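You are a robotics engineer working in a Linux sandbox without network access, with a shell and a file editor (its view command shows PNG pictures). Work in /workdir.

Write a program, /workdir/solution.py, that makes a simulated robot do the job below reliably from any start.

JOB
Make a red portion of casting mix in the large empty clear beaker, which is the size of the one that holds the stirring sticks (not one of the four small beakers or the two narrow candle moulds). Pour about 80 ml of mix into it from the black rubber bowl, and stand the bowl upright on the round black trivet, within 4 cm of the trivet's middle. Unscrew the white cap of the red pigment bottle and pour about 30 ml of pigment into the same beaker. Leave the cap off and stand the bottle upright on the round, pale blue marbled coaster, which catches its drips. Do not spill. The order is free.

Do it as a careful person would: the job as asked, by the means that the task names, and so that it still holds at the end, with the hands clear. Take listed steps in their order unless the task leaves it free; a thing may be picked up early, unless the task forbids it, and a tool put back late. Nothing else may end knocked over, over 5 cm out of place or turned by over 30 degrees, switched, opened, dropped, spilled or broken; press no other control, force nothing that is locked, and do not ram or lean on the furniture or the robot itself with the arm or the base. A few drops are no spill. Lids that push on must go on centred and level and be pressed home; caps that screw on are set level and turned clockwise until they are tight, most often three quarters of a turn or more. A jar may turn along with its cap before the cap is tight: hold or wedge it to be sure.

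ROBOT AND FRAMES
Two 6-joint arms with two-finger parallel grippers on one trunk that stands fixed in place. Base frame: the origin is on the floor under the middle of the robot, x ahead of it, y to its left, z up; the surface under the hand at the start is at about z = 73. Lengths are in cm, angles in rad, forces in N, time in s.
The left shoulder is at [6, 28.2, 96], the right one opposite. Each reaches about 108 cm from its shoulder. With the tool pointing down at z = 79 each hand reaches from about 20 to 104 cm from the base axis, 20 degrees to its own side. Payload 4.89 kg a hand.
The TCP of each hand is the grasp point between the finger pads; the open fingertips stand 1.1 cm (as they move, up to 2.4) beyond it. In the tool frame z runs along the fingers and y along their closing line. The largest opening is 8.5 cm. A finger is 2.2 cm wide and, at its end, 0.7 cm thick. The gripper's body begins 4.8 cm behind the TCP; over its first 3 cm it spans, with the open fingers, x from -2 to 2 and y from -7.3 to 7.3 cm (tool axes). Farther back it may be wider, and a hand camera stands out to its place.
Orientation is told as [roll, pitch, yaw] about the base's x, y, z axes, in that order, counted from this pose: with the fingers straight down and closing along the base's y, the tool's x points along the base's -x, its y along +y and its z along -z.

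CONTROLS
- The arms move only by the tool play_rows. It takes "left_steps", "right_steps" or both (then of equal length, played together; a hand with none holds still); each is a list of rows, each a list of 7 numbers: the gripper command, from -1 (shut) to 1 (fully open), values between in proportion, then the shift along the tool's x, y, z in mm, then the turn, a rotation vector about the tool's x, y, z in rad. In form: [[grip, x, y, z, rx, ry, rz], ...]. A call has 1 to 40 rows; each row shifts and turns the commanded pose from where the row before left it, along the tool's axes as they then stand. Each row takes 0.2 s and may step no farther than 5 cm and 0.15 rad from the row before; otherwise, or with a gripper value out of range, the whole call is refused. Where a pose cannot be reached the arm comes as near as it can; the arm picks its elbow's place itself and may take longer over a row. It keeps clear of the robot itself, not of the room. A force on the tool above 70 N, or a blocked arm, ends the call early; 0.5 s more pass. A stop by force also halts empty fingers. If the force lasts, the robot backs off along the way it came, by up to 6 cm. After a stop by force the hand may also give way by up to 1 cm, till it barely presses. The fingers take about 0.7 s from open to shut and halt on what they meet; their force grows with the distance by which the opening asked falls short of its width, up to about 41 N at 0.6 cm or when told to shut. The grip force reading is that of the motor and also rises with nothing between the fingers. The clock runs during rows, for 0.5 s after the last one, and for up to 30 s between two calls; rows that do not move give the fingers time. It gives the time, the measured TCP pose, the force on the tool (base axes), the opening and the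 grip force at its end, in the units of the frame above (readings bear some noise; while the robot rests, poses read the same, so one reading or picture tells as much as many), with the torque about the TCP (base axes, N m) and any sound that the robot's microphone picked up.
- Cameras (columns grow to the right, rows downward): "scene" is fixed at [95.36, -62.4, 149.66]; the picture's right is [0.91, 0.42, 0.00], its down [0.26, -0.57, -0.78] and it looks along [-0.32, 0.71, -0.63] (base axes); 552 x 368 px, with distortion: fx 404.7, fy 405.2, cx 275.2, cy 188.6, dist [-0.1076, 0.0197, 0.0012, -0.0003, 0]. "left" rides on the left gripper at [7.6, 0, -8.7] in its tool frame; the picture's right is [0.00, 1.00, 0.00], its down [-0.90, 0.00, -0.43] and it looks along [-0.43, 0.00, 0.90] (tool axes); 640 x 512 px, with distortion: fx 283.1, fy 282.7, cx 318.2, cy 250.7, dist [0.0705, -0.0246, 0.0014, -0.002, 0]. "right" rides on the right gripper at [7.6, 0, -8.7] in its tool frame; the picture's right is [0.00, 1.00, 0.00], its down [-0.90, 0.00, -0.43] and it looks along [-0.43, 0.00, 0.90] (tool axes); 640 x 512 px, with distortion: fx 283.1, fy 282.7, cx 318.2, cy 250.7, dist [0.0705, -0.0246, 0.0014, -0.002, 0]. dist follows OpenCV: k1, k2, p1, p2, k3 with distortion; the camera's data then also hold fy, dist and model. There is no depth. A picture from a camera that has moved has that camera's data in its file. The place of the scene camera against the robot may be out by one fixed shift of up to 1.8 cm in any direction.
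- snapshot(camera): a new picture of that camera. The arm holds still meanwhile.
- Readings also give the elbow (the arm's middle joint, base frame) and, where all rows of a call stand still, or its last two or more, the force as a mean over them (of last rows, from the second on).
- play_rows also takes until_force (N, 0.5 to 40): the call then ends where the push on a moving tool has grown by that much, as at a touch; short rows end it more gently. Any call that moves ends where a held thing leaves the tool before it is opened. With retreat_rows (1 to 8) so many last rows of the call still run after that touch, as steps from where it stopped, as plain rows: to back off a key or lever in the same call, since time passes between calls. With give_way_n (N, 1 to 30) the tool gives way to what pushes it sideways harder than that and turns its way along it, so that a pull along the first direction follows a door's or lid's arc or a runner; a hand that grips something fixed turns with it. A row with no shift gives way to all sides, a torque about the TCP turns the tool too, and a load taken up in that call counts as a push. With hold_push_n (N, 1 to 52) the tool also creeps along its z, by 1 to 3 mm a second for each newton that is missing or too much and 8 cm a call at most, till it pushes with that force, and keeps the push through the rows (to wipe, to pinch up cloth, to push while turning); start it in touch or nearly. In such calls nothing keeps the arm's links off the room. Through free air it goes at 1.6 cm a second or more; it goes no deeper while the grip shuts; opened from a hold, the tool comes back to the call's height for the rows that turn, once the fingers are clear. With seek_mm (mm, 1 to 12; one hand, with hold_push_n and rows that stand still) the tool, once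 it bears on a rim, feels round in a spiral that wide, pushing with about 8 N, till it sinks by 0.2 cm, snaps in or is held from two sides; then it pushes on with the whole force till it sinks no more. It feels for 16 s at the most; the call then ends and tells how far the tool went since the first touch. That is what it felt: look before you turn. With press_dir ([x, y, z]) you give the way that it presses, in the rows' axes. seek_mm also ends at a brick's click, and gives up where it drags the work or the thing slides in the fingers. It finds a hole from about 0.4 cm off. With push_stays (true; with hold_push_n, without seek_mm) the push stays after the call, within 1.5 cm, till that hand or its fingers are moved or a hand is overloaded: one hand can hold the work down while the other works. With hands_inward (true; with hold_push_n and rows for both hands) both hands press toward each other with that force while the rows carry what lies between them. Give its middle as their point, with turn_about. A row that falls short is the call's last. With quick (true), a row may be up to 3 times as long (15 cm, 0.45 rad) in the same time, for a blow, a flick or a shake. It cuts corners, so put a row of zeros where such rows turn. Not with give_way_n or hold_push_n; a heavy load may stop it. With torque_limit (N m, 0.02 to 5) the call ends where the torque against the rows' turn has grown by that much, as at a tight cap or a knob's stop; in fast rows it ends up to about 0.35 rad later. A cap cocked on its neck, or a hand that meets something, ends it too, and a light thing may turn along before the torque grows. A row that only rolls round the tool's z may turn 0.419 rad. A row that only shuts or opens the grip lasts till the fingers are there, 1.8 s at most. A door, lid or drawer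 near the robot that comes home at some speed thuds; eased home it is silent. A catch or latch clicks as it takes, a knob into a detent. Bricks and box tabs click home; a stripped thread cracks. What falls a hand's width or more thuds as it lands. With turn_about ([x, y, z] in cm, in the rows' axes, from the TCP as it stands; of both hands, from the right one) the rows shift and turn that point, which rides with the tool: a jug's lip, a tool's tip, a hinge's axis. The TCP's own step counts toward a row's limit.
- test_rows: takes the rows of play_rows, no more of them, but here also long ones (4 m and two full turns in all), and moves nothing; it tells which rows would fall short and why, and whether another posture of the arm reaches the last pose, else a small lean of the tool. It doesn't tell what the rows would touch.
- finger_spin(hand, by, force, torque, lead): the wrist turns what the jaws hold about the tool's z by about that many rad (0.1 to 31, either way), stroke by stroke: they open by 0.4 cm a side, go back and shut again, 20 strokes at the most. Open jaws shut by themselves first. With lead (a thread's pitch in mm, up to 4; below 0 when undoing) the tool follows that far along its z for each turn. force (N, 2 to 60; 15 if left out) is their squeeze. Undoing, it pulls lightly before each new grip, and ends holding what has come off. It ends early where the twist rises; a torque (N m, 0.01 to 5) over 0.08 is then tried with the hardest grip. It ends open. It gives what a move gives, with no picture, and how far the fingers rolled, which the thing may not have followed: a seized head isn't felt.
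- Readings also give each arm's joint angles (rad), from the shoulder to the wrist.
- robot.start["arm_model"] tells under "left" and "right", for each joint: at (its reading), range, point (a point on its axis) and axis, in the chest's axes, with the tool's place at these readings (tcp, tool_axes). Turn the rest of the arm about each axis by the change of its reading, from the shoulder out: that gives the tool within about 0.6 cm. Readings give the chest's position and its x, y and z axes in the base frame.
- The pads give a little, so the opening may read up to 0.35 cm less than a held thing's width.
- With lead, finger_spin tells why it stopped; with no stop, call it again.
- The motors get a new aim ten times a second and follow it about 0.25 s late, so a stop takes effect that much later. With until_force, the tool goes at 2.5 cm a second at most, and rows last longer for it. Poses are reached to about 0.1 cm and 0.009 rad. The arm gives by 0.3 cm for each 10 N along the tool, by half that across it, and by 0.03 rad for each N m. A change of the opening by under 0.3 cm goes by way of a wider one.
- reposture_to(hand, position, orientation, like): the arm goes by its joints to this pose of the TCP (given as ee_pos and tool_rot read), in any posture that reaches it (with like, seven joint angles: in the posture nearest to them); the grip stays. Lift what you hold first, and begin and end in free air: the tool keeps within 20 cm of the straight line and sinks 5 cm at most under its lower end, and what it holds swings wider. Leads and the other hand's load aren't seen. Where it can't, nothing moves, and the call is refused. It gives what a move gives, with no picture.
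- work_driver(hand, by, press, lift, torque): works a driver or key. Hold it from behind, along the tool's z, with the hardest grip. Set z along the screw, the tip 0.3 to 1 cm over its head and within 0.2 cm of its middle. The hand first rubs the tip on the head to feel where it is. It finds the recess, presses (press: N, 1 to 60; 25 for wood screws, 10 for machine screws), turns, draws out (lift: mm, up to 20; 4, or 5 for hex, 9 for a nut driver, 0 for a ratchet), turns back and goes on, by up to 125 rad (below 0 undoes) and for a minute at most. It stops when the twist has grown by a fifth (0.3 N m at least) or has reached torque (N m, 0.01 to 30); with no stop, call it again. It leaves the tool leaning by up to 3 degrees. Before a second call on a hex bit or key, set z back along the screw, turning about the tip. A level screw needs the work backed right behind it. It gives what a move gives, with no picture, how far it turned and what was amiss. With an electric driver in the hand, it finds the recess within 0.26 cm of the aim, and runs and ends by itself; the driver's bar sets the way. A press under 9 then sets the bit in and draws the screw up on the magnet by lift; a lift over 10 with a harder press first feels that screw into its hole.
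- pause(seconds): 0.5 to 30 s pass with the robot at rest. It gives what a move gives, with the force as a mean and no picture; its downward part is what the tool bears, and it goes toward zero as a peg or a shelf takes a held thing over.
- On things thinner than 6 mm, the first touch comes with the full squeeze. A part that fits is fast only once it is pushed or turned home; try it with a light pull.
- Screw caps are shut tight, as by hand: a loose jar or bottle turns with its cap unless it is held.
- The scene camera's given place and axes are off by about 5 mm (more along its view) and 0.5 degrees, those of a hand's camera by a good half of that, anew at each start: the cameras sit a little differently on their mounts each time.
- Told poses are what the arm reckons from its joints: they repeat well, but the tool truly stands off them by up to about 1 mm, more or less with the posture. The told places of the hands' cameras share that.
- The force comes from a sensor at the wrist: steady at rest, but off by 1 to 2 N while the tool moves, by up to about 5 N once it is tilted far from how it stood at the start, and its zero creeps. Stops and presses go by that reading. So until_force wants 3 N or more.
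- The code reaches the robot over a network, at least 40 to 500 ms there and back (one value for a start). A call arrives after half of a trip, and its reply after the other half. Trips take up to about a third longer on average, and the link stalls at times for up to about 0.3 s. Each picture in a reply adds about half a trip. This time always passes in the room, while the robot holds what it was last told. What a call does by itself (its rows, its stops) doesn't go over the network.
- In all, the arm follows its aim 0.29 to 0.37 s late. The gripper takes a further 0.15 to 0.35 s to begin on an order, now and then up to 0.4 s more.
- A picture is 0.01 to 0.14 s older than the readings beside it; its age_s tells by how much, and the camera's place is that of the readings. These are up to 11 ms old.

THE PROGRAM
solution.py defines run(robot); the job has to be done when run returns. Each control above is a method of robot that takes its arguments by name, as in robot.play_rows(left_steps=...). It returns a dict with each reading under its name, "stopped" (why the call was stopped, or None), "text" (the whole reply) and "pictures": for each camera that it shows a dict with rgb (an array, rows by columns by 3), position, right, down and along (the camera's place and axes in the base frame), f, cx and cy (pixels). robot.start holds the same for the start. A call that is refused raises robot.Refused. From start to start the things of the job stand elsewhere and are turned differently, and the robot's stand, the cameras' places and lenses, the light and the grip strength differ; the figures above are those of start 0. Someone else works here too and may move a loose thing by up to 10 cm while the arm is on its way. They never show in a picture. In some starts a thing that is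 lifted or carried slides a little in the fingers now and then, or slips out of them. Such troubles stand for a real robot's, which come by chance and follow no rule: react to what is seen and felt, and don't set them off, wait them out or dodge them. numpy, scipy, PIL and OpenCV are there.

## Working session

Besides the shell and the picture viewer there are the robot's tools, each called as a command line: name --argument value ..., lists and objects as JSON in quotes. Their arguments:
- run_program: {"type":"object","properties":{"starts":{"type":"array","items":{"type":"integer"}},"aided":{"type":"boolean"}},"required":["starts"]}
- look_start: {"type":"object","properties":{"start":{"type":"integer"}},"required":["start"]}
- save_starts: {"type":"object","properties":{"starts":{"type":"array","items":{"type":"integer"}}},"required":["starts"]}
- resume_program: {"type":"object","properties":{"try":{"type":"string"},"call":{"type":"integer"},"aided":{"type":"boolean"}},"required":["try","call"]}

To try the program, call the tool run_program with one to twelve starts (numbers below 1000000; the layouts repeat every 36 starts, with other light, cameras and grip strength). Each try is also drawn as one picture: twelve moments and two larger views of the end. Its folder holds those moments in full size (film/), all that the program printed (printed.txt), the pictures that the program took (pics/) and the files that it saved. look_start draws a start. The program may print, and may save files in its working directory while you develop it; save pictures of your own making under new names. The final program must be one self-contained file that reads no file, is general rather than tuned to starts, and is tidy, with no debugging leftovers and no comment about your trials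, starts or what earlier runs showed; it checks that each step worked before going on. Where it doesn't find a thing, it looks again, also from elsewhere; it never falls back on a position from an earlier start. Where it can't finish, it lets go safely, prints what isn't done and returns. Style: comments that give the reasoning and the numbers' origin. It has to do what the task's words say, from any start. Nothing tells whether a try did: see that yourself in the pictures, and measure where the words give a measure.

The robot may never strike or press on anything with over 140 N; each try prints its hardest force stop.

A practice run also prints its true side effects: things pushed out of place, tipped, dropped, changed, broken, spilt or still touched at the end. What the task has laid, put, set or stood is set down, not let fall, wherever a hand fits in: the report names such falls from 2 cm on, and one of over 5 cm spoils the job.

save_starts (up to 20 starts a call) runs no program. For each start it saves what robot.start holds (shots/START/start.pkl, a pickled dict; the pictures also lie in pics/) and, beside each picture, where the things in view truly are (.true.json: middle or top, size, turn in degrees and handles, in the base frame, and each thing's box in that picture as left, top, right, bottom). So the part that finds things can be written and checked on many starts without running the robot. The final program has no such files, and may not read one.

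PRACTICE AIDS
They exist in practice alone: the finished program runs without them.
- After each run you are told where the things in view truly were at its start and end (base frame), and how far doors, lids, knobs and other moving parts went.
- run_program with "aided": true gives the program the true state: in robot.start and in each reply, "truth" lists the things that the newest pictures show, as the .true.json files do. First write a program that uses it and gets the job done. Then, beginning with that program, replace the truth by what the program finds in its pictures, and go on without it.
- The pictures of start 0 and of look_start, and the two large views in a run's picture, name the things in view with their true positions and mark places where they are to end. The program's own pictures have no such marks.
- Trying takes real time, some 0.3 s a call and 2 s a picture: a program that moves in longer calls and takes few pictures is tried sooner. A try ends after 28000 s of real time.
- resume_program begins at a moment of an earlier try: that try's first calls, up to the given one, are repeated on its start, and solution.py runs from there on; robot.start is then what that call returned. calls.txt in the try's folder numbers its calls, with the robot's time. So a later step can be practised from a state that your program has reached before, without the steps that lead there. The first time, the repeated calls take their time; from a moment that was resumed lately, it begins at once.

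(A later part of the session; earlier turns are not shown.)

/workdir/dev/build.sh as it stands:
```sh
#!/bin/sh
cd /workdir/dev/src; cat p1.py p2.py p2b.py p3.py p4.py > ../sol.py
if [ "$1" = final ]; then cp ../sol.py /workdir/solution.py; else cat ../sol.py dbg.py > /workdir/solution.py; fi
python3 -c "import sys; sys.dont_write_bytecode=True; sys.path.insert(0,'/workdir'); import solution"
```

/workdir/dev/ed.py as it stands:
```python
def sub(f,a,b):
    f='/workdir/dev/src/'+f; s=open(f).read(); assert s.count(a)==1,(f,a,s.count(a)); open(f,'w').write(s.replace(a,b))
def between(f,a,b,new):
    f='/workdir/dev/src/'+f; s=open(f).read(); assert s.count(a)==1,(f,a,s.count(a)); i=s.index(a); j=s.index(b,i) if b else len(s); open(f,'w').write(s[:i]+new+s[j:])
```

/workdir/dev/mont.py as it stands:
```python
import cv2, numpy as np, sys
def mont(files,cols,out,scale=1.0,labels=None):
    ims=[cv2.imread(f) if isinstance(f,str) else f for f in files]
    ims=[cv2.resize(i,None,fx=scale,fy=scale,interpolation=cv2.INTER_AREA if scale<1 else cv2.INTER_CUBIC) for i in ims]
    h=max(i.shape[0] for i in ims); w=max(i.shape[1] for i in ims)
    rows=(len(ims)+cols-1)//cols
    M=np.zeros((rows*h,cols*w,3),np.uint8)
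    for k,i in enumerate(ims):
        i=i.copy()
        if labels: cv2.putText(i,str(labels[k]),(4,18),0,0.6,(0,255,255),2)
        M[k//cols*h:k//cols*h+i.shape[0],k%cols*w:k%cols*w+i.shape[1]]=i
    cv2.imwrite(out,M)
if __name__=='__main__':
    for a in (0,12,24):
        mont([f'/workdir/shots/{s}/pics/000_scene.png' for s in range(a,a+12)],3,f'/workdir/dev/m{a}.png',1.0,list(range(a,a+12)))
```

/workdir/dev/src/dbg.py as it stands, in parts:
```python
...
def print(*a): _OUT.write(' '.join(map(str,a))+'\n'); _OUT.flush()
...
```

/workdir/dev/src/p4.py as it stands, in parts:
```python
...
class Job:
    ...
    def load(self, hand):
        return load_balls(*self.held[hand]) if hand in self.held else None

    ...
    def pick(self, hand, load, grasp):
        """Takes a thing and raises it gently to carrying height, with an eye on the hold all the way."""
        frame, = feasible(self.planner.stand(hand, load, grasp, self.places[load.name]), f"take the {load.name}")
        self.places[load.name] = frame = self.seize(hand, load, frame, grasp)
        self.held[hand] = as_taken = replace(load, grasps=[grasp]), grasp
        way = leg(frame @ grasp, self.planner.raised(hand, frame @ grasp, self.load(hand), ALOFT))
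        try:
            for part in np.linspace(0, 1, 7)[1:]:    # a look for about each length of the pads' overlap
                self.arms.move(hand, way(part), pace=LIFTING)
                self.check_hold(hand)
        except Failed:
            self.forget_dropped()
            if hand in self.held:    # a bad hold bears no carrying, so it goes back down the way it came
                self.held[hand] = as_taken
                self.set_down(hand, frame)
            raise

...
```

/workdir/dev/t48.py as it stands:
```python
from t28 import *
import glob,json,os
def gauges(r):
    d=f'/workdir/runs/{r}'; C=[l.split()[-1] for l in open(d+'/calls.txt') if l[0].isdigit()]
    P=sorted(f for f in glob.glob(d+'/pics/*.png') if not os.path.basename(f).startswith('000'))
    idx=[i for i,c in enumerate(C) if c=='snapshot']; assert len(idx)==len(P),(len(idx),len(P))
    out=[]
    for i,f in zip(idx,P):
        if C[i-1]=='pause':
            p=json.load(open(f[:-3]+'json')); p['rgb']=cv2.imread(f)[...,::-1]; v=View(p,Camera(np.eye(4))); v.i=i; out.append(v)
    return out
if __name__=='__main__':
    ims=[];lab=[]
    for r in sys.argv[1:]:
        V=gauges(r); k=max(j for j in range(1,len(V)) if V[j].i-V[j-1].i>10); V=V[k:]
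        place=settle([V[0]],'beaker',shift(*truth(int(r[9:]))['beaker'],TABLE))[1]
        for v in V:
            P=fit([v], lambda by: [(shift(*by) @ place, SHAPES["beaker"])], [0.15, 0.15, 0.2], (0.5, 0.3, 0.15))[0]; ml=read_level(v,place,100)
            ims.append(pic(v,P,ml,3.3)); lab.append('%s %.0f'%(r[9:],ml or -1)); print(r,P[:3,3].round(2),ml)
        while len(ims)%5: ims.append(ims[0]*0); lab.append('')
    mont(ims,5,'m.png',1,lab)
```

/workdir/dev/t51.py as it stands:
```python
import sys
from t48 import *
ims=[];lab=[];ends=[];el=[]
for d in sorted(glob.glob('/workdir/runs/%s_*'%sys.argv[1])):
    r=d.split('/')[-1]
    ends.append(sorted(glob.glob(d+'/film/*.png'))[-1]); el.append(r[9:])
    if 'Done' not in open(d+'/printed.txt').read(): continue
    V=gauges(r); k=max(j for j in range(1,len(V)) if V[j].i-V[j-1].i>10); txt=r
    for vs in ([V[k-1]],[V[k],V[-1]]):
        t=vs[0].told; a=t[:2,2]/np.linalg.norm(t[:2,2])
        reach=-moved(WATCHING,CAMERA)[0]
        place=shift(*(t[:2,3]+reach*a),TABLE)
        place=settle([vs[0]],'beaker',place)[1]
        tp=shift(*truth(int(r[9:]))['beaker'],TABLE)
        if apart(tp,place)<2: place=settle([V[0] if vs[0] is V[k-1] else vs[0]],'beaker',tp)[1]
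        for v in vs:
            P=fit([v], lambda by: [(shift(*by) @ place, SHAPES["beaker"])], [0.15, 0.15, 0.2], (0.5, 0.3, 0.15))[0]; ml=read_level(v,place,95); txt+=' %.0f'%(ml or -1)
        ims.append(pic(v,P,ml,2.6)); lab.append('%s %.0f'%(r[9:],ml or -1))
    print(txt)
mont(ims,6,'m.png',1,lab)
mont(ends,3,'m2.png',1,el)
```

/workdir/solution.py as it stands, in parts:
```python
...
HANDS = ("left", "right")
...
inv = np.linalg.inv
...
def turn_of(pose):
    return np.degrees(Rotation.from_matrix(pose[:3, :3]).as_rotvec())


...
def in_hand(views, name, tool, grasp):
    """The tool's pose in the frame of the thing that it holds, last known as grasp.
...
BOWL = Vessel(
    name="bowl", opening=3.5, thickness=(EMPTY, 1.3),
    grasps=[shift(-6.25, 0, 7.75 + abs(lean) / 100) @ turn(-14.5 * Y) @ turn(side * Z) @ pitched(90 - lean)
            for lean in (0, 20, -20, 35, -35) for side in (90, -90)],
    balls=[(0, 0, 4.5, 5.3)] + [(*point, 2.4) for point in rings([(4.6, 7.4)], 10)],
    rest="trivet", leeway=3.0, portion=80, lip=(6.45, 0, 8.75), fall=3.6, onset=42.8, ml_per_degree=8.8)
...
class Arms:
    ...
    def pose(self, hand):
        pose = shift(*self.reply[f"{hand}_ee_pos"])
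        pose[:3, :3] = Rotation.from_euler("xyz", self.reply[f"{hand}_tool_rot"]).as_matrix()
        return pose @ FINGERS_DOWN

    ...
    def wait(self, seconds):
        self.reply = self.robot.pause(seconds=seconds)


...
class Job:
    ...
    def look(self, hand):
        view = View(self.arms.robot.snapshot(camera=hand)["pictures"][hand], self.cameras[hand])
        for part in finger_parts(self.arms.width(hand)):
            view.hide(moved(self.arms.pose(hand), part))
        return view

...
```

View /workdir/dev/m.png

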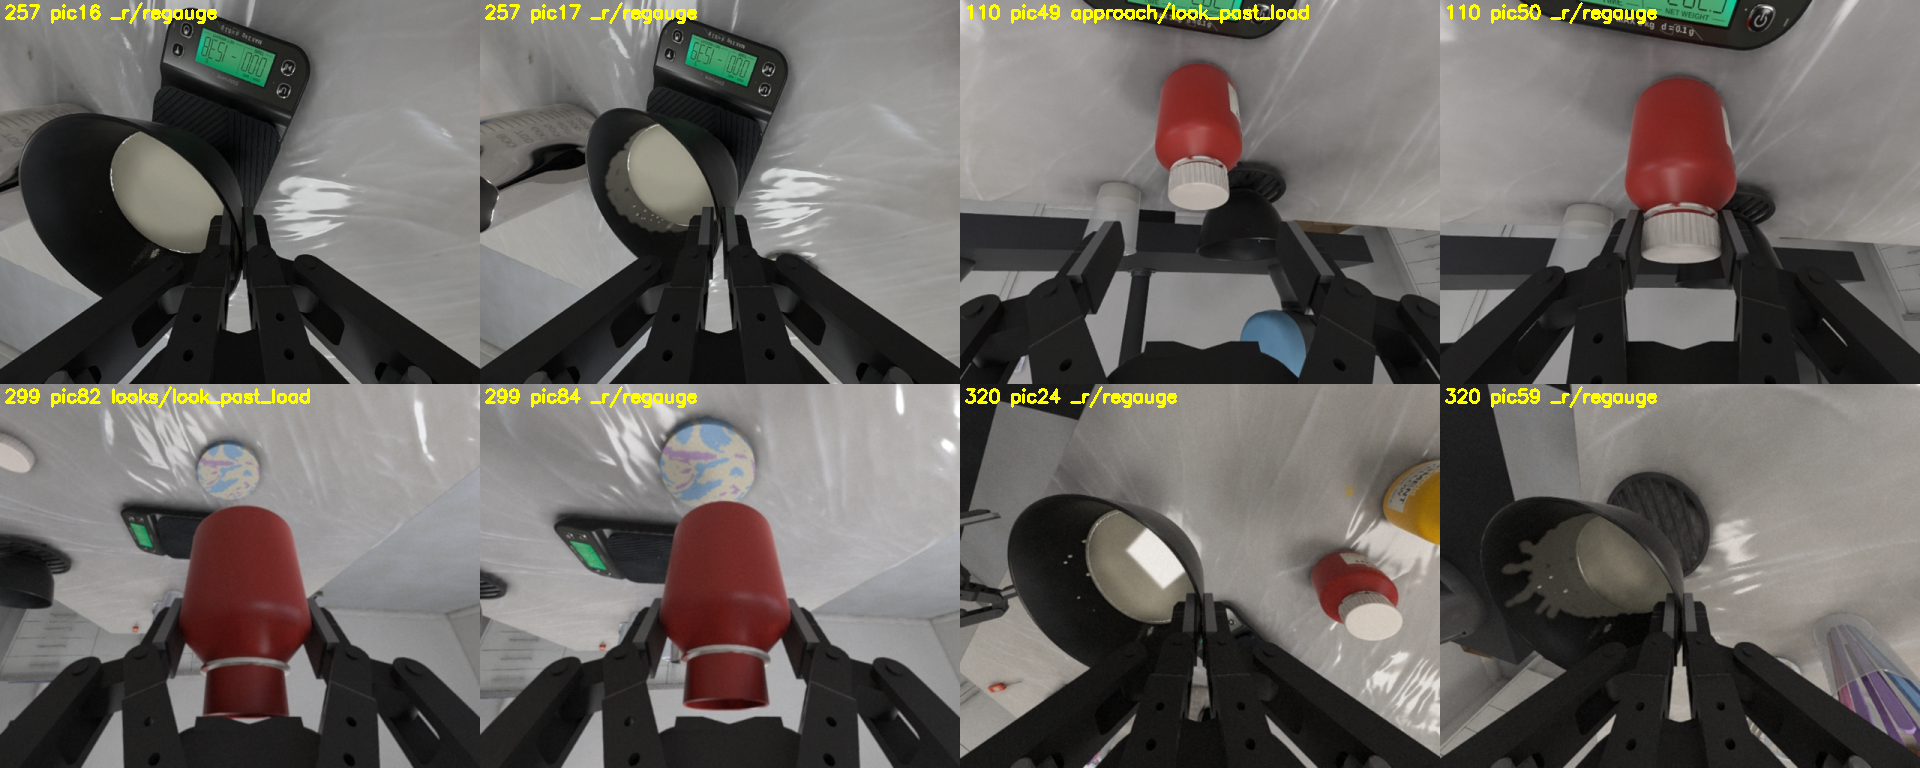

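```bash
cd /workdir/dev; python - <<'EOF'
from ed import *
sub('p4.py',"# a look for about each length of the pads' overlap","# a look every 2.5 to 3 cm, about as far as it could slide")
EOF
./build.sh final; cp ../solution.py final_029.py; awk 'length>120' ../solution.py | wc -l; grep -c "pickle\|log.txt" ../solution.py; python -m pyflakes ../solution.py 2>&1 | head
```

```text
0
0
python3.13: No module named pyflakes
```

run_program --starts '[324,327,330,333,336,339,342,345,348,351,354,357]'

```text
start 324: the program ran to its end; ended at 478 s after 250 calls; force stops 0; side effects: none; picture: runs/029_start324/film.png
truly, at the start (base frame, cm): rubber mixing bowl middle [82.2, -9.6, 80.3], turned -88.0 degrees; large beaker middle [46.7, 10.5, 77.9], turned -138.0 degrees; trivet top [45.7, -23.3, 74.4], turned 38.0 degrees; pigment bottle middle [77.0, 6.2, 78.0], turned -132.0 degrees; blue marbled coaster middle [94.3, 16.6, 73.5], turned 16.0 degrees; blue pigment cap middle [72.5, 31.5, 82.5], turned -95.0 degrees; yellow pigment cap middle [72.0, 21.5, 82.5], turned -80.0 degrees; trivet middle [45.7, -23.3, 73.7], turned 38.0 degrees; pigment bottle middle [72.5, 31.5, 78.0], turned -95.0 degrees; pigment bottle middle [72.0, 21.5, 78.0], turned -80.0 degrees; power button middle [71.8, -14.4, 74.8], slid to -0.0 (shut 0.0, open 0.1); small beaker middle [70.0, 40.8, 76.7], turned -80.0 degrees; tare button middle [73.4, -14.7, 75.1], slid to -0.0 (shut 0.0, open 0.1); red pigment cap middle [77.0, 6.2, 82.5], turned -132.0 degrees; timer button middle [71.5, -5.6, 74.8], slid to -0.0 (shut 0.0, open 0.1); unit button middle [73.1, -5.2, 75.1], slid to -0.0 (shut 0.0, open 0.1)
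truly, at the end (base frame, cm): rubber mixing bowl middle [45.4, -23.6, 78.8], turned -119.0 degrees; large beaker middle [46.7, 10.5, 77.9], turned -138.0 degrees; trivet top [45.7, -23.3, 74.4], turned 38.0 degrees; pigment bottle middle [94.5, 16.8, 79.0], turned 56.0 degrees; blue marbled coaster middle [94.3, 16.6, 73.5], turned 16.0 degrees; stirring stick middle [71.8, -43.9, 80.4], turned -81.0 degrees; stirring stick middle [72.4, -45.3, 80.4], turned -50.0 degrees; stirring stick middle [71.9, -42.5, 80.4], turned -111.0 degrees; stirring stick middle [73.5, -46.1, 80.4], turned -21.0 degrees; stirring stick middle [72.8, -41.2, 80.4], turned -143.0 degrees; pillar candle mould middle [70.0, -54.0, 78.0], turned -90.0 degrees; stirring stick middle [74.9, -46.2, 80.4], turned 8.0 degrees; small beaker middle [71.1, 48.8, 76.7], turned -105.0 degrees; stirring stick middle [74.1, -40.7, 80.4], turned -174.0 degrees; small beaker middle [70.0, 40.8, 76.7], turned -80.0 degrees; blue pigment cap middle [72.5, 31.5, 82.5], turned -95.0 degrees
truly, parts that move: power button slides from 0 (shut) to 1 (open) mm: -0 at the start, -0 to -0 on the way, -0 at the end; tare button slides from 0 (shut) to 1 (open) mm: -0 at the start, -0 to -0 on the way, -0 at the end; timer button slides from 0 (shut) to 1 (open) mm: -0 at the start, -0 to -0 on the way, -0 at the end; unit button slides from 0 (shut) to 1 (open) mm: -0 at the start, -0 to -0 on the way, -0 at the end; pail handle turns from 122 (shut) to 0 (open) degrees: 122 at the start, 122 to 122 on the way, 122 at the end
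Done, with 79 ml of mix and 32 ml of pigment.

start 327: the program ran to its end; ended at 557 s after 256 calls; force stops 0; side effects: none; picture: runs/029_start327/film.png
truly, at the start (base frame, cm): rubber mixing bowl middle [82.2, -4.6, 80.3], turned -88.0 degrees; large beaker middle [55.9, 20.1, 77.9], turned -102.0 degrees; trivet top [44.4, -36.4, 74.4], turned -37.0 degrees; pigment bottle middle [71.1, 12.9, 78.0], turned -3.0 degrees; blue marbled coaster middle [91.5, 18.2, 73.5], turned -19.0 degrees; yellow pigment cap middle [72.0, 26.5, 82.5], turned -80.0 degrees; red pigment cap middle [71.1, 12.9, 82.5], turned -3.0 degrees; blue pigment cap middle [72.5, 36.5, 82.5], turned -95.0 degrees; pigment bottle middle [72.0, 26.5, 78.0], turned -80.0 degrees; pigment bottle middle [72.5, 36.5, 78.0], turned -95.0 degrees; stirring stick middle [72.8, -36.2, 80.4], turned -143.0 degrees; stirring stick middle [71.9, -37.5, 80.4], turned -111.0 degrees; stirring stick middle [74.1, -35.7, 80.4], turned -173.0 degrees; stirring stick middle [71.8, -38.9, 80.4], turned -81.0 degrees
truly, at the end (base frame, cm): rubber mixing bowl middle [44.2, -36.5, 78.8], turned -127.0 degrees; large beaker middle [55.9, 20.1, 77.9], turned -102.0 degrees; trivet top [44.4, -36.4, 74.4], turned -37.0 degrees; pigment bottle middle [91.7, 18.3, 79.0], turned -25.0 degrees; blue marbled coaster middle [91.5, 18.2, 73.5], turned -19.0 degrees; trivet middle [44.4, -36.4, 73.7], turned -37.0 degrees; stirring stick middle [71.8, -38.9, 80.4], turned -81.0 degrees; stirring stick middle [72.4, -40.3, 80.4], turned -50.0 degrees; blue pigment cap middle [72.5, 36.5, 82.5], turned -95.0 degrees; pillar candle mould middle [70.0, -49.0, 78.0], turned -90.0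 degrees; stirring stick middle [71.9, -37.5, 80.4], turned -111.0 degrees; stirring stick middle [73.5, -41.1, 80.4], turned -21.0 degrees; small beaker middle [69.9, 45.8, 76.7], turned -80.0 degrees; small beaker middle [71.1, 53.8, 76.7], turned -105.0 degrees; stirring stick middle [72.8, -36.2, 80.4], turned -143.0 degrees; stirring stick middle [74.9, -41.2, 80.4], turned 8.0 degrees
truly, parts that move: power button slides from 0 (shut) to 1 (open) mm: -0 at the start, -0 to -0 on the way, -0 at the end; tare button slides from 0 (shut) to 1 (open) mm: -0 at the start, -0 to -0 on the way, -0 at the end; timer button slides from 0 (shut) to 1 (open) mm: -0 at the start, -0 to -0 on the way, -0 at the end; unit button slides from 0 (shut) to 1 (open) mm: -0 at the start, -0 to -0 on the way, -0 at the end
Done, with 78 ml of mix and 31 ml of pigment.

start 330: the program ran to its end; ended at 483 s after 256 calls; force stops 0; side effects: none; picture: runs/029_start330/film.png
truly, at the start (base frame, cm): rubber mixing bowl middle [92.2, -4.6, 80.3], turned -88.0 degrees; large beaker middle [54.5, 6.4, 77.9], turned 9.0 degrees; trivet top [59.0, -19.3, 74.4], turned -130.0 degrees; pigment bottle middle [72.0, 15.0, 78.0], turned -90.0 degrees; blue marbled coaster middle [85.0, 10.9, 73.5], turned 105.0 degrees; trivet middle [59.0, -19.3, 73.7], turned -130.0 degrees; red pigment cap middle [72.0, 15.0, 82.5], turned -90.0 degrees; blue pigment cap middle [82.5, 36.5, 82.5], turned -95.0 degrees; yellow pigment cap middle [82.0, 26.5, 82.5], turned -80.0 degrees; stirring stick middle [82.8, -36.2, 80.4], turned -143.0 degrees; stirring stick middle [81.9, -37.5, 80.4], turned -111.0 degrees; power button middle [81.8, -9.4, 74.8], slid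 to -0.0 (shut 0.0, open 0.1); stirring stick middle [84.1, -35.7, 80.4], turned -174.0 degrees; stirring stick middle [81.8, -38.9, 80.4], turned -81.0 degrees; tare button middle [83.4, -9.7, 75.1], slid to -0.0 (shut 0.0, open 0.1); stirring stick middle [85.5, -36.0, 80.4], turned 158.0 degrees
truly, at the end (base frame, cm): rubber mixing bowl middle [58.9, -19.6, 78.8], turned -127.0 degrees; large beaker middle [54.5, 6.4, 77.9], turned 9.0 degrees; pigment bottle middle [85.3, 10.9, 79.0], turned -98.0 degrees; blue marbled coaster middle [85.0, 10.9, 73.5], turned 105.0 degrees
truly, parts that move: power button slides from 0 (shut) to 1 (open) mm: -0 at the start, -0 to -0 on the way, -0 at the end; tare button slides from 0 (shut) to 1 (open) mm: -0 at the start, -0 to -0 on the way, -0 at the end; timer button slides from 0 (shut) to 1 (open) mm: -0 at the start, -0 to -0 on the way, -0 at the end; unit button slides from 0 (shut) to 1 (open) mm: -0 at the start, -0 to -0 on the way, -0 at the end
Done, with 81 ml of mix and 30 ml of pigment.

start 333: the program ran to its end; ended at 622 s after 286 calls; force stops 0; side effects: none; picture: runs/029_start333/film.png
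truly, at the start (base frame, cm): rubber mixing bowl middle [87.2, -4.6, 80.3], turned -88.0 degrees; large beaker middle [62.9, -11.1, 77.9], turned -74.0 degrees; trivet top [58.1, -36.0, 74.4], turned -70.0 degrees; pigment bottle middle [79.4, 9.1, 78.0], turned -106.0 degrees; blue marbled coaster middle [100.8, 13.8, 73.5], turned 0.0 degrees; yellow pigment cap middle [77.0, 26.5, 82.5], turned -80.0 degrees; red pigment cap middle [79.4, 9.1, 82.5], turned -106.0 degrees; blue pigment cap middle [77.5, 36.5, 82.5], turned -95.0 degrees
truly, at the end (base frame, cm): rubber mixing bowl middle [58.0, -36.0, 78.8], turned -106.0 degrees; large beaker middle [62.9, -11.1, 77.9], turned -74.0 degrees; trivet top [58.1, -36.0, 74.4], turned -70.0 degrees; pigment bottle middle [101.1, 14.2, 79.0], turned 49.0 degrees; blue marbled coaster middle [100.8, 13.8, 73.5], turned 0.0 degrees; trivet middle [58.1, -36.0, 73.7], turned -70.0 degrees; stirring stick middle [76.8, -38.9, 80.4], turned -81.0 degrees; pillar candle mould middle [75.0, -49.0, 78.0], turned -90.0 degrees; stirring stick middle [77.4, -40.3, 80.4], turned -50.0 degrees; blue pigment cap middle [77.5, 36.5, 82.5], turned -95.0 degrees; stirring stick middle [76.9, -37.5, 80.4], turned -111.0 degrees; small beaker middle [75.0, 45.8, 76.7], turned -80.0 degrees; stirring stick middle [78.5, -41.1, 80.4], turned -21.0 degrees; tabbed wick middle [71.6, -62.7, 74.0], turned 91.0 degrees; small beaker middle [76.1, 53.8, 76.7], turned -105.0 degrees; stirring stick middle [77.8, -36.2, 80.4], turned -143.0 degrees
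truly, parts that move: power button slides from 0 (shut) to 1 (open) mm: -0 at the start, -0 to -0 on the way, -0 at the end; tare button slides from 0 (shut) to 1 (open) mm: -0 at the start, -0 to -0 on the way, -0 at the end; timer button slides from 0 (shut) to 1 (open) mm: -0 at the start, -0 to -0 on the way, -0 at the end; unit button slides from 0 (shut) to 1 (open) mm: -0 at the start, -0 to -0 on the way, -0 at the end; pail handle turns from 122 (shut) to 0 (open) degrees: 122 at the start, 122 to 122 on the way, 122 at the end
Done, with 79 ml of mix and 32 ml of pigment.

start 336: the program ran to its end; ended at 515 s after 250 calls; force stops 0; side effects: none; picture: runs/029_start336/film.png
truly, at the start (base frame, cm): rubber mixing bowl middle [82.2, -9.6, 80.3], turned -88.0 degrees; large beaker middle [46.6, -2.0, 77.9], turned -145.0 degrees; trivet top [52.4, -47.7, 74.4], turned 91.0 degrees; pigment bottle middle [63.2, -6.2, 78.0], turned 172.0 degrees; blue marbled coaster middle [86.7, 23.1, 73.5], turned -169.0 degrees; stirring stick middle [72.8, -41.2, 80.4], turned -143.0 degrees; stirring stick middle [71.9, -42.5, 80.4], turned -111.0 degrees; stirring stick middle [74.1, -40.7, 80.4], turned -174.0 degrees; stirring stick middle [71.8, -43.9, 80.4], turned -81.0 degrees; stirring stick middle [75.5, -41.0, 80.4], turned 158.0 degrees; stirring stick middle [72.4, -45.3, 80.4], turned -50.0 degrees; stirring stick middle [76.7, -41.8, 80.4], turned 128.0 degrees; stirring stick middle [73.5, -46.1, 80.4], turned -21.0 degrees; stirring stick middle [77.2, -43.1, 80.4], turned 99.0 degrees; stirring stick middle [74.9, -46.2, 80.4], turned 8.0 degrees; stirring stick middle [77.1, -44.5, 80.4], turned 70.0 degrees
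truly, at the end (base frame, cm): rubber mixing bowl middle [52.4, -47.8, 78.8], turned -118.0 degrees; large beaker middle [46.6, -2.0, 77.9], turned -145.0 degrees; trivet top [52.4, -47.7, 74.4], turned 91.0 degrees; pigment bottle middle [87.0, 23.2, 79.0], turned 54.0 degrees; blue marbled coaster middle [86.7, 23.1, 73.5], turned -169.0 degrees; trivet middle [52.4, -47.7, 73.7], turned 91.0 degrees; stirring stick middle [71.8, -43.9, 80.4], turned -81.0 degrees; stirring stick middle [72.4, -45.3, 80.4], turned -50.0 degrees; stirring stick middle [71.9, -42.5, 80.4], turned -111.0 degrees; stirring stick middle [73.5, -46.1, 80.4], turned -21.0 degrees; stirring stick middle [72.8, -41.2, 80.4], turned -143.0 degrees; pillar candle mould middle [70.0, -54.0, 78.0], turned -90.0 degrees; stirring stick middle [74.9, -46.2, 80.4], turned 8.0 degrees; small beaker middle [71.1, 48.8, 76.7], turned -105.0 degrees; stirring stick middle [74.1, -40.7, 80.4], turned -174.0 degrees; small beaker middle [70.0, 40.8, 76.7], turned -80.0 degrees
truly, parts that move: power button slides from 0 (shut) to 1 (open) mm: -0 at the start, -0 to -0 on the way, -0 at the end; tare button slides from 0 (shut) to 1 (open) mm: -0 at the start, -0 to -0 on the way, -0 at the end; timer button slides from 0 (shut) to 1 (open) mm: -0 at the start, -0 to -0 on the way, -0 at the end; unit button slides from 0 (shut) to 1 (open) mm: -0 at the start, -0 to -0 on the way, -0 at the end; dial turns from 0 (shut) to 355 (open) degrees: 0 at the start, 0 to 0 on the way, 0 at the end
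Done, with 79 ml of mix and 28 ml of pigment.

start 339: the program ran to its end; ended at 497 s after 250 calls; force stops 0; side effects: none; picture: runs/029_start339/film.png
truly, at the start (base frame, cm): rubber mixing bowl middle [57.8, 9.6, 80.3], turned 92.0 degrees; large beaker middle [91.1, -13.1, 77.9], turned -109.0 degrees; trivet top [91.3, 11.8, 74.4], turned 89.0 degrees; pigment bottle middle [64.0, -6.1, 78.0], turned 46.0 degrees; blue marbled coaster middle [33.4, -16.4, 73.5], turned 70.0 degrees; steel measuring jug middle [51.2, 27.2, 79.9], turned 114.0 degrees; ribbed scale mat middle [57.6, 9.5, 75.8], turned 92.0 degrees; red pigment cap middle [64.0, -6.1, 82.5], turned 46.0 degrees; digital scale middle [60.5, 9.7, 74.3], turned 92.0 degrees; tare button middle [66.6, 14.7, 75.1], slid to -0.0 (shut 0.0, open 0.1); power button middle [68.2, 14.4, 74.8], slid to -0.0 (shut 0.0, open 0.1); yellow pigment cap middle [68.0, -21.5, 82.5], turned 100.0 degrees; unit button middle [66.9, 5.2, 75.1], slid to -0.0 (shut 0.0, open 0.1); blue pigment cap middle [67.5, -31.5, 82.5], turned 85.0 degrees; timer button middle [68.5, 5.6, 74.8], slid to -0.0 (shut 0.0, open 0.1); stirring stick middle [64.5, 40.9, 80.4], turned -22.0 degrees
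truly, at the end (base frame, cm): rubber mixing bowl middle [91.2, 11.7, 78.8], turned 101.0 degrees; large beaker middle [91.1, -13.1, 77.9], turned -109.0 degrees; trivet top [91.3, 11.8, 74.4], turned 89.0 degrees; pigment bottle middle [33.5, -16.5, 79.0], turned -175.0 degrees; blue marbled coaster middle [33.4, -16.4, 73.5], turned 70.0 degrees; red jar lid middle [46.5, 53.0, 81.2], turned 70.0 degrees; yellow jar lid middle [37.0, 56.5, 81.2], turned 65.0 degrees; pail handle middle [28.6, -48.3, 84.9], turned to 122.0 degrees (shut 122.0, open 0.0); powder pail middle [35.0, -46.0, 82.5], turned 110.0 degrees; orange jar lid middle [47.5, 62.0, 81.2], turned 82.0 degrees; wax pellet jar middle [46.5, 53.0, 77.3], turned 70.0 degrees; green jar lid middle [38.0, 65.5, 81.2], turned 90.0 degrees; wax pellet jar middle [37.0, 56.5, 77.3], turned 65.0 degrees; stirring stick middle [62.9, 44.4, 80.4], turned -110.0 degrees; stirring stick middle [62.8, 43.1, 80.4], turned -81.0 degrees; stirring stick middle [63.8, 45.7, 80.4], turned -142.0 degrees
truly, parts that move: tare button slides from 0 (shut) to 1 (open) mm: -0 at the start, -0 to -0 on the way, -0 at the end; power button slides from 0 (shut) to 1 (open) mm: -0 at the start, -0 to -0 on the way, -0 at the end; unit button slides from 0 (shut) to 1 (open) mm: -0 at the start, -0 to -0 on the way, -0 at the end; timer button slides from 0 (shut) to 1 (open) mm: -0 at the start, -0 to -0 on the way, -0 at the end; pail handle turns from 122 (shut) to 0 (open) degrees: 122 at the start, 122 to 122 on the way, 122 at the end
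Done, with 79 ml of mix and 30 ml of pigment.

start 342: the program ran to its end; ended at 563 s after 280 calls; force stops 0; side effects: none; picture: runs/029_start342/film.png
truly, at the start (base frame, cm): rubber mixing bowl middle [92.2, 0.4, 80.3], turned -88.0 degrees; large beaker middle [68.5, 22.9, 77.9], turned -17.0 degrees; trivet top [62.4, -12.9, 74.4], turned 121.0 degrees; pigment bottle middle [89.3, 12.7, 78.0], turned 3.0 degrees; blue marbled coaster middle [94.1, 25.7, 73.5], turned 146.0 degrees; trivet middle [62.4, -12.9, 73.7], turned 121.0 degrees; stirring stick middle [81.9, -32.5, 80.4], turned -111.0 degrees; stirring stick middle [82.8, -31.2, 80.4], turned -143.0 degrees; yellow pigment cap middle [82.0, 31.5, 82.5], turned -80.0 degrees; blue pigment cap middle [82.5, 41.5, 82.5], turned -95.0 degrees; stirring stick middle [81.8, -33.9, 80.4], turned -81.0 degrees
truly, at the end (base frame, cm): rubber mixing bowl middle [62.3, -12.8, 78.8], turned 166.0 degrees; large beaker middle [68.5, 22.9, 77.9], turned -17.0 degrees; pigment bottle middle [94.3, 25.9, 79.0], turned 175.0 degrees; blue marbled coaster middle [94.1, 25.7, 73.5], turned 146.0 degrees
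truly, parts that move: timer button slides from 0 (shut) to 1 (open) mm: -0 at the start, -0 to -0 on the way, -0 at the end; power button slides from 0 (shut) to 1 (open) mm: -0 at the start, -0 to -0 on the way, -0 at the end; unit button slides from 0 (shut) to 1 (open) mm: -0 at the start, -0 to -0 on the way, -0 at the end; tare button slides from 0 (shut) to 1 (open) mm: -0 at the start, -0 to -0 on the way, -0 at the end
Done, with 81 ml of mix and 32 ml of pigment.

start 345: the program ran to its end; ended at 242 s after 169 calls; force stops 0; side effects: mixing bowl tipped; spilled 146 ml or g; mixing bowl was dropped, not set down; something was spilt; picture: runs/029_start345/film.png
truly, at the start (base frame, cm): rubber mixing bowl middle [87.2, -4.6, 80.3], turned -88.0 degrees; large beaker middle [56.8, 2.9, 77.9], turned -66.0 degrees; trivet top [52.5, -20.3, 74.4], turned -39.0 degrees; pigment bottle middle [80.9, 14.8, 78.0], turned -41.0 degrees; blue marbled coaster middle [96.4, 12.9, 73.5], turned -128.0 degrees; stirring stick middle [76.9, -37.5, 80.4], turned -111.0 degrees; stirring stick middle [77.8, -36.2, 80.4], turned -143.0 degrees; stirring stick middle [76.8, -38.9, 80.4], turned -81.0 degrees; stirring stick middle [79.1, -35.7, 80.4], turned -174.0 degrees; stirring stick middle [77.4, -40.3, 80.4], turned -50.0 degrees; stirring stick middle [80.5, -36.0, 80.4], turned 158.0 degrees; stirring stick middle [78.5, -41.1, 80.4], turned -21.0 degrees; stirring stick middle [81.7, -36.8, 80.4], turned 128.0 degrees; trivet middle [52.5, -20.3, 73.7], turned -39.0 degrees; stirring stick middle [79.9, -41.2, 80.4], turned 8.0 degrees; stirring stick middle [82.2, -38.1, 80.4], turned 99.0 degrees
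truly, at the end (base frame, cm): rubber mixing bowl middle [86.9, -3.0, 80.9], turned -78.0 degrees; large beaker middle [56.8, 2.9, 77.9], turned -66.0 degrees; trivet top [52.5, -20.3, 74.4], turned -39.0 degrees; pigment bottle middle [80.9, 14.8, 78.0], turned -41.0 degrees; blue marbled coaster middle [96.4, 12.9, 73.5], turned -128.0 degrees; stirring stick middle [76.8, -38.9, 80.4], turned -81.0 degrees; pillar candle mould middle [75.0, -49.0, 78.0], turned -90.0 degrees; stirring stick middle [77.4, -40.3, 80.4], turned -50.0 degrees; blue pigment cap middle [77.5, 36.5, 82.5], turned -95.0 degrees; stirring stick middle [76.9, -37.5, 80.4], turned -111.0 degrees; small beaker middle [75.0, 45.8, 76.7], turned -80.0 degrees; stirring stick middle [78.5, -41.1, 80.4], turned -21.0 degrees; tabbed wick middle [71.6, -62.7, 74.0], turned 91.0 degrees; small beaker middle [76.1, 53.8, 76.7], turned -105.0 degrees; stirring stick middle [77.8, -36.2, 80.4], turned -143.0 degrees; stirring stick middle [79.9, -41.2, 80.4], turned 8.0 degrees
truly, parts that move: power button slides from 0 (shut) to 1 (open) mm: -0 at the start, -0 to -0 on the way, -0 at the end; tare button slides from 0 (shut) to 1 (open) mm: -0 at the start, -0 to -0 on the way, -0 at the end; timer button slides from 0 (shut) to 1 (open) mm: -0 at the start, -0 to -0 on the way, -0 at the end; unit button slides from 0 (shut) to 1 (open) mm: -0 at the start, -0 to -0 on the way, -0 at the end
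Setback: a move was stopped: stopped in row 8 (left hand): the held thing left the tool; the commanded pose is now the measured one
Setback: the bowl is nowhere to be seen standing
Setback: the bowl is nowhere to be seen standing
Setback: the bowl is nowhere to be seen standing
Not done: pour 80 ml from the bowl
Not done: stand the bowl on the trivet
Not done: unscrew the cap
Not done: pour 30 ml from the bottle
Not done: stand the bottle on the coaster

start 348: the program ran to its end; ended at 458 s after 250 calls; force stops 0; side effects: none; picture: runs/029_start348/film.png
truly, at the start (base frame, cm): rubber mixing bowl middle [82.2, -9.6, 80.3], turned -88.0 degrees; large beaker middle [48.8, -7.0, 77.9], turned -23.0 degrees; trivet top [46.9, -26.0, 74.4], turned 132.0 degrees; pigment bottle middle [64.9, 3.7, 78.0], turned 131.0 degrees; blue marbled coaster middle [100.6, 2.9, 73.5], turned -28.0 degrees; yellow pigment cap middle [72.0, 21.5, 82.5], turned -80.0 degrees; blue pigment cap middle [72.5, 31.5, 82.5], turned -95.0 degrees; red pigment cap middle [64.9, 3.7, 82.5], turned 131.0 degrees; pigment bottle middle [72.0, 21.5, 78.0], turned -80.0 degrees; pigment bottle middle [72.5, 31.5, 78.0], turned -95.0 degrees; stirring stick middle [72.8, -41.2, 80.4], turned -143.0 degrees; stirring stick middle [71.9, -42.5, 80.4], turned -111.0 degrees; stirring stick middle [74.1, -40.7, 80.4], turned -174.0 degrees; stirring stick middle [71.8, -43.9, 80.4], turned -81.0 degrees; stirring stick middle [75.5, -41.0, 80.4], turned 158.0 degrees; stirring stick middle [72.4, -45.3, 80.4], turned -50.0 degrees
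truly, at the end (base frame, cm): rubber mixing bowl middle [46.8, -25.9, 78.8], turned -117.0 degrees; large beaker middle [48.8, -7.0, 77.9], turned -23.0 degrees; trivet top [46.9, -26.0, 74.4], turned 132.0 degrees; pigment bottle middle [100.8, 2.9, 79.0], turned 161.0 degrees; blue marbled coaster middle [100.6, 2.9, 73.5], turned -28.0 degrees; stirring stick middle [71.8, -43.9, 80.4], turned -81.0 degrees; stirring stick middle [72.4, -45.3, 80.4], turned -50.0 degrees; stirring stick middle [71.9, -42.5, 80.4], turned -111.0 degrees; stirring stick middle [73.5, -46.1, 80.4], turned -21.0 degrees; stirring stick middle [72.8, -41.2, 80.4], turned -143.0 degrees; pillar candle mould middle [70.0, -54.0, 78.0], turned -90.0 degrees; stirring stick middle [74.9, -46.2, 80.4], turned 8.0 degrees; stirring stick middle [74.1, -40.7, 80.4], turned -174.0 degrees; small beaker middle [71.1, 48.8, 76.7], turned -105.0 degrees; trivet middle [46.9, -26.0, 73.7], turned 132.0 degrees; small beaker middle [70.0, 40.8, 76.7], turned -80.0 degrees
truly, parts that move: power button slides from 0 (shut) to 1 (open) mm: -0 at the start, -0 to -0 on the way, -0 at the end; tare button slides from 0 (shut) to 1 (open) mm: -0 at the start, -0 to -0 on the way, -0 at the end; timer button slides from 0 (shut) to 1 (open) mm: -0 at the start, -0 to -0 on the way, -0 at the end; unit button slides from 0 (shut) to 1 (open) mm: -0 at the start, -0 to -0 on the way, -0 at the end
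Done, with 78 ml of mix and 29 ml of pigment.

start 351: the program ran to its end; ended at 552 s after 256 calls; force stops 0; side effects: none; picture: runs/029_start351/film.png
truly, at the start (base frame, cm): rubber mixing bowl middle [72.2, 0.4, 80.3], turned -88.0 degrees; large beaker middle [49.6, 5.9, 77.9], turned -90.0 degrees; trivet top [35.3, -21.9, 74.4], turned -29.0 degrees; pigment bottle middle [68.6, 21.7, 78.0], turned -106.0 degrees; blue marbled coaster middle [95.1, 10.9, 73.5], turned 143.0 degrees; stirring stick middle [64.1, -30.7, 80.4], turned -174.0 degrees; yellow pigment cap middle [62.0, 31.5, 82.5], turned -80.0 degrees; stirring stick middle [65.5, -31.0, 80.4], turned 158.0 degrees; stirring stick middle [62.8, -31.2, 80.4], turned -143.0 degrees; stirring stick middle [66.7, -31.8, 80.4], turned 128.0 degrees; stirring stick middle [61.9, -32.5, 80.4], turned -111.0 degrees; stirring stick middle [67.2, -33.1, 80.4], turned 99.0 degrees; stirring stick middle [61.8, -33.9, 80.4], turned -81.0 degrees; stirring stick middle [67.1, -34.5, 80.4], turned 70.0 degrees; stirring stick middle [62.4, -35.3, 80.4], turned -50.0 degrees; stirring stick middle [66.2, -35.7, 80.4], turned 38.0 degrees
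truly, at the end (base frame, cm): rubber mixing bowl middle [35.0, -22.2, 78.8], turned -119.0 degrees; large beaker middle [49.6, 5.9, 77.9], turned -90.0 degrees; trivet top [35.3, -21.9, 74.4], turned -29.0 degrees; pigment bottle middle [95.2, 10.7, 79.0], turned -11.0 degrees; blue marbled coaster middle [95.1, 10.9, 73.5], turned 143.0 degrees; blue pigment cap middle [62.5, 41.5, 82.5], turned -95.0 degrees; small beaker middle [60.0, 50.8, 76.7], turned -80.0 degrees; pillar candle mould middle [60.0, -44.0, 78.0], turned -90.0 degrees; stirring stick middle [62.4, -35.3, 80.4], turned -50.0 degrees; yellow pigment cap middle [62.0, 31.5, 82.5], turned -80.0 degrees; stirring stick middle [63.5, -36.1, 80.4], turned -21.0 degrees; stirring stick middle [61.8, -33.9, 80.4], turned -81.0 degrees; tabbed wick middle [56.6, -57.7, 74.0], turned 91.0 degrees; stirring stick middle [64.9, -36.2, 80.4], turned 8.0 degrees; small beaker middle [61.1, 58.8, 76.7], turned -105.0 degrees; stirring stick middle [61.9, -32.5, 80.4], turned -111.0 degrees
truly, parts that move: unit button slides from 0 (shut) to 1 (open) mm: -0 at the start, -0 to -0 on the way, -0 at the end; tare button slides from 0 (shut) to 1 (open) mm: -0 at the start, -0 to -0 on the way, -0 at the end; timer button slides from 0 (shut) to 1 (open) mm: -0 at the start, -0 to -0 on the way, -0 at the end; power button slides from 0 (shut) to 1 (open) mm: -0 at the start, -0 to -0 on the way, -0 at the end
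Done, with 82 ml of mix and 29 ml of pigment.

start 354: the program ran to its end; ended at 497 s after 256 calls; force stops 0; side effects: none; picture: runs/029_start354/film.png
truly, at the start (base frame, cm): rubber mixing bowl middle [92.2, -4.6, 80.3], turned -88.0 degrees; large beaker middle [68.5, -11.5, 77.9], turned -68.0 degrees; trivet top [65.3, -37.0, 74.4], turned -97.0 degrees; pigment bottle middle [76.7, 13.4, 78.0], turned 162.0 degrees; blue marbled coaster middle [92.1, 26.7, 73.5], turned -172.0 degrees; red pigment cap middle [76.7, 13.4, 82.5], turned 162.0 degrees; yellow pigment cap middle [82.0, 26.5, 82.5], turned -80.0 degrees
truly, at the end (base frame, cm): rubber mixing bowl middle [65.1, -37.2, 78.8], turned -147.0 degrees; large beaker middle [68.5, -11.5, 77.9], turned -68.0 degrees; trivet top [65.3, -37.0, 74.4], turned -97.0 degrees; pigment bottle middle [92.1, 26.7, 79.0], turned 61.0 degrees; blue marbled coaster middle [92.1, 26.7, 73.5], turned -172.0 degrees; trivet middle [65.3, -37.0, 73.7], turned -97.0 degrees
truly, parts that move: power button slides from 0 (shut) to 1 (open) mm: -0 at the start, -0 to -0 on the way, -0 at the end; tare button slides from 0 (shut) to 1 (open) mm: -0 at the start, -0 to -0 on the way, -0 at the end; timer button slides from 0 (shut) to 1 (open) mm: -0 at the start, -0 to -0 on the way, -0 at the end; unit button slides from 0 (shut) to 1 (open) mm: -0 at the start, -0 to -0 on the way, -0 at the end; pail handle turns from 122 (shut) to 0 (open) degrees: 122 at the start, 122 to 122 on the way, 122 at the end
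Done, with 79 ml of mix and 30 ml of pigment.

start 357: the program ran to its end; ended at 587 s after 262 calls; force stops 0; side effects: none; picture: runs/029_start357/film.png
truly, at the start (base frame, cm): rubber mixing bowl middle [67.2, 5.4, 80.3], turned -88.0 degrees; large beaker middle [28.5, 30.0, 77.9], turned -58.0 degrees; trivet top [32.4, -30.7, 74.4], turned -123.0 degrees; pigment bottle middle [57.8, 18.7, 78.0], turned -39.0 degrees; blue marbled coaster middle [89.3, 11.3, 73.5], turned 81.0 degrees; yellow pigment cap middle [57.0, 36.5, 82.5], turned -80.0 degrees; blue pigment cap middle [57.5, 46.5, 82.5], turned -95.0 degrees; pigment bottle middle [57.0, 36.5, 78.0], turned -80.0 degrees; red pigment cap middle [57.8, 18.7, 82.5], turned -39.0 degrees; pigment bottle middle [57.5, 46.5, 78.0], turned -95.0 degrees; stirring stick middle [59.1, -25.7, 80.4], turned -173.0 degrees; stirring stick middle [57.8, -26.2, 80.4], turned -143.0 degrees; stirring stick middle [60.5, -25.9, 80.4], turned 158.0 degrees; stirring stick middle [56.9, -27.5, 80.4], turned -111.0 degrees; stirring stick middle [61.7, -26.8, 80.4], turned 128.0 degrees; stirring stick middle [56.8, -28.9, 80.4], turned -81.0 degrees
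truly, at the end (base frame, cm): rubber mixing bowl middle [32.2, -30.6, 78.8], turned -128.0 degrees; large beaker middle [28.5, 30.0, 77.9], turned -58.0 degrees; trivet top [32.4, -30.7, 74.4], turned -123.0 degrees; pigment bottle middle [89.5, 11.3, 79.0], turned 30.0 degrees; blue marbled coaster middle [89.3, 11.3, 73.5], turned 81.0 degrees; blue pigment cap middle [57.5, 46.5, 82.5], turned -95.0 degrees; yellow pigment cap middle [57.0, 36.5, 82.5], turned -80.0 degrees; pigment bottle middle [57.5, 46.5, 78.0], turned -95.0 degrees; small beaker middle [54.9, 55.8, 76.7], turned -80.0 degrees; tabbed wick middle [51.6, -52.7, 74.0], turned 91.0 degrees; pillar candle mould middle [55.0, -39.0, 78.0], turned -90.0 degrees; tabbed wick middle [54.0, -52.9, 74.0], turned 90.0 degrees; tabbed wick middle [52.8, -54.2, 74.0], turned -91.0 degrees; tabbed wick middle [56.4, -53.1, 74.0], turned 91.0 degrees; stirring stick middle [58.5, -31.1, 80.4], turned -21.0 degrees; stirring stick middle [57.4, -30.3, 80.4], turned -50.0 degrees
truly, parts that move: unit button slides from 0 (shut) to 1 (open) mm: -0 at the start, -0 to -0 on the way, -0 at the end; timer button slides from 0 (shut) to 1 (open) mm: -0 at the start, -0 to -0 on the way, -0 at the end; tare button slides from 0 (shut) to 1 (open) mm: -0 at the start, -0 to -0 on the way, -0 at the end; power button slides from 0 (shut) to 1 (open) mm: -0 at the start, -0 to -0 on the way, -0 at the end
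Done, with 81 ml of mix and 29 ml of pigment.
```

```bash
cd /workdir/dev; sed -n 28,46p ../runs/029_start345/calls.txt | tr '\n' ';'; echo; ls ../runs/029_start345/pics/*.png | sed 's/.*\///' | sed -n 16,26p | tr '\n' ' '; ls ../runs/029_start345/film | tr '\n' ' '; python -c "
from mont import mont
import glob,json
f=sorted(glob.glob('/workdir/runs/029_start345/pics/*.png'))[18:21]
for x in f: print(x[-12:],json.load(open(x[:-3]+'json'))['position'])
f+=sorted(glob.glob('/workdir/runs/029_start345/film/*.png'))[3:4]
mont(f,4,'m.png',0.75,[x[-13:] for x in f])"
```

```text
28 46.0 s play_rows;29 46.1 s snapshot;30 48.8 s play_rows;31 49.0 s snapshot;32 54.0 s play_rows;33 55.5 s play_rows;34 58.1 s play_rows;35 58.3 s snapshot;36 61.0 s play_rows;37 61.2 s snapshot;38 64.0 s play_rows;39 64.2 s snapshot;40 66.8 s play_rows;41 68.6 s pause;42 70.2 s pause;43 71.4 s play_rows;44 72.8 s play_rows;45 74.5 s play_rows;46 78.9 s play_rows;
030_left.png 031_right.png 035_left.png 037_left.png 042_left.png 045_left.png 047_left.png 059_left.png 060_right.png 063_left.png 064_right.png 00_0s.png 01_18s.png 02_31s.png 03_61s.png 04_79s.png 05_91s.png 06_110s.png 07_126s.png 08_151s.png 09_185s.png 10_209s.png 11_242s.png 037_left.png [79.75, 5.8, 100.19]
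042_left.png [79.68, 3.86, 94.57]
045_left.png [79.47, 3.96, 97.0]
```

View /workdir/dev/m.png

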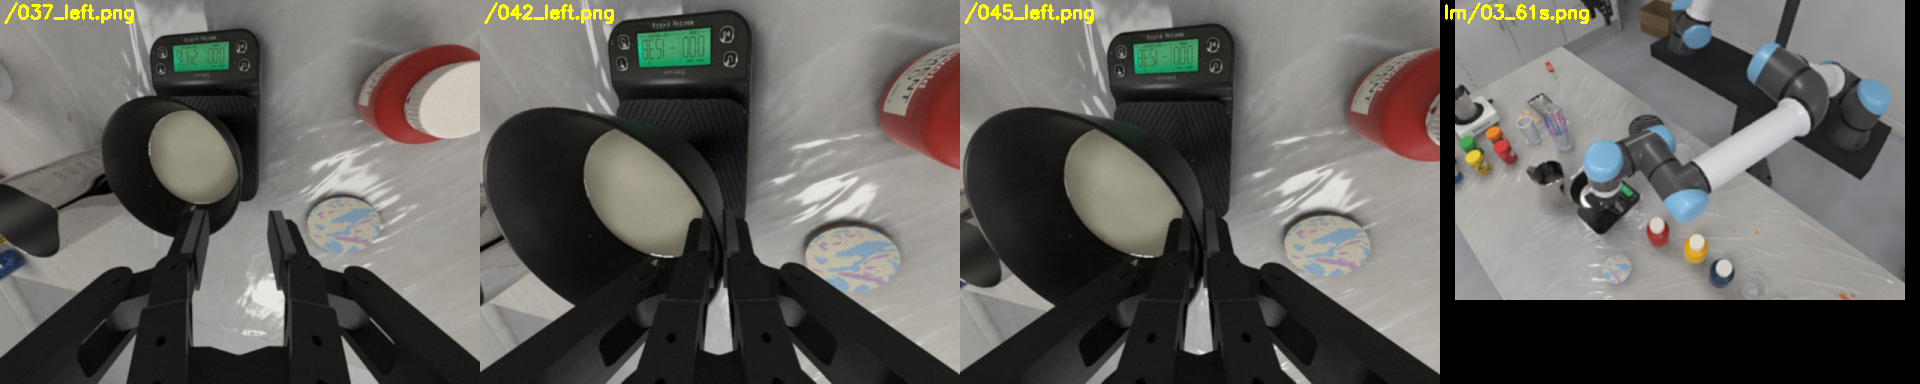

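```bash
cd /workdir/dev; python -c "
from mont import mont
import glob,json
R='/workdir/runs/029_start345/'
f=[R+'pics/047_left.png',R+'film/04_79s.png']
print(json.load(open(R+'pics/047_left.json'))['position'])
mont(f,2,'m3.png',0.75,[x[-13:] for x in f])"; python t51.py 029
```

```text
[79.32, 3.93, 99.6]
029_start324 79 71 101
029_start327 81 87 116
029_start330 83 80 110
029_start333 79 82 116
029_start336 80 82 110
029_start339 78 78 108
029_start342 81 82 114
029_start348 76 79 107
029_start351 84 86 114
029_start354 79 76 108
029_start357 81 83 112
```

View /workdir/dev/m3.png

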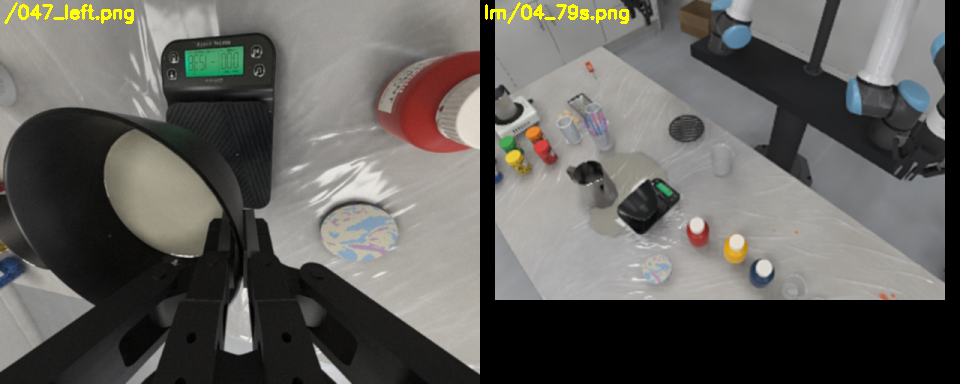

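```bash
cd /workdir; cat dev/final_029.py > solution.py; cat >> solution.py <<'EOF'


def run(robot):
    job = Job(robot)
    job.arms.wait(0.5)
    hand = min(HANDS, key=job.arms.width)
    job.arms.opening[hand] = 0
    grasp = max(BOWL.grasps, key=lambda g: (job.arms.pose(hand) @ inv(g))[2, 2])
    def say(tag):
        r = job.arms.reply
        g = in_hand([job.look(hand)], "bowl", job.arms.pose(hand), grasp)
        print(tag, r["clock"], r[hand + "_ee_pos"][2], "w", r[hand + "_grip_width"], "grip", r[hand + "_finger_force"],
              "F", r[hand + "_wrist_force"], "T", r[hand + "_wrist_torque"], r["stopped"],
              None if g is None else ((inv(grasp) @ g)[:3, 3].round(2), turn_of(inv(grasp) @ g).round(1)))
    for k in range(4):
        say(k)
        job.arms.wait(0.5)
EOF
```

```text
(no output)
```

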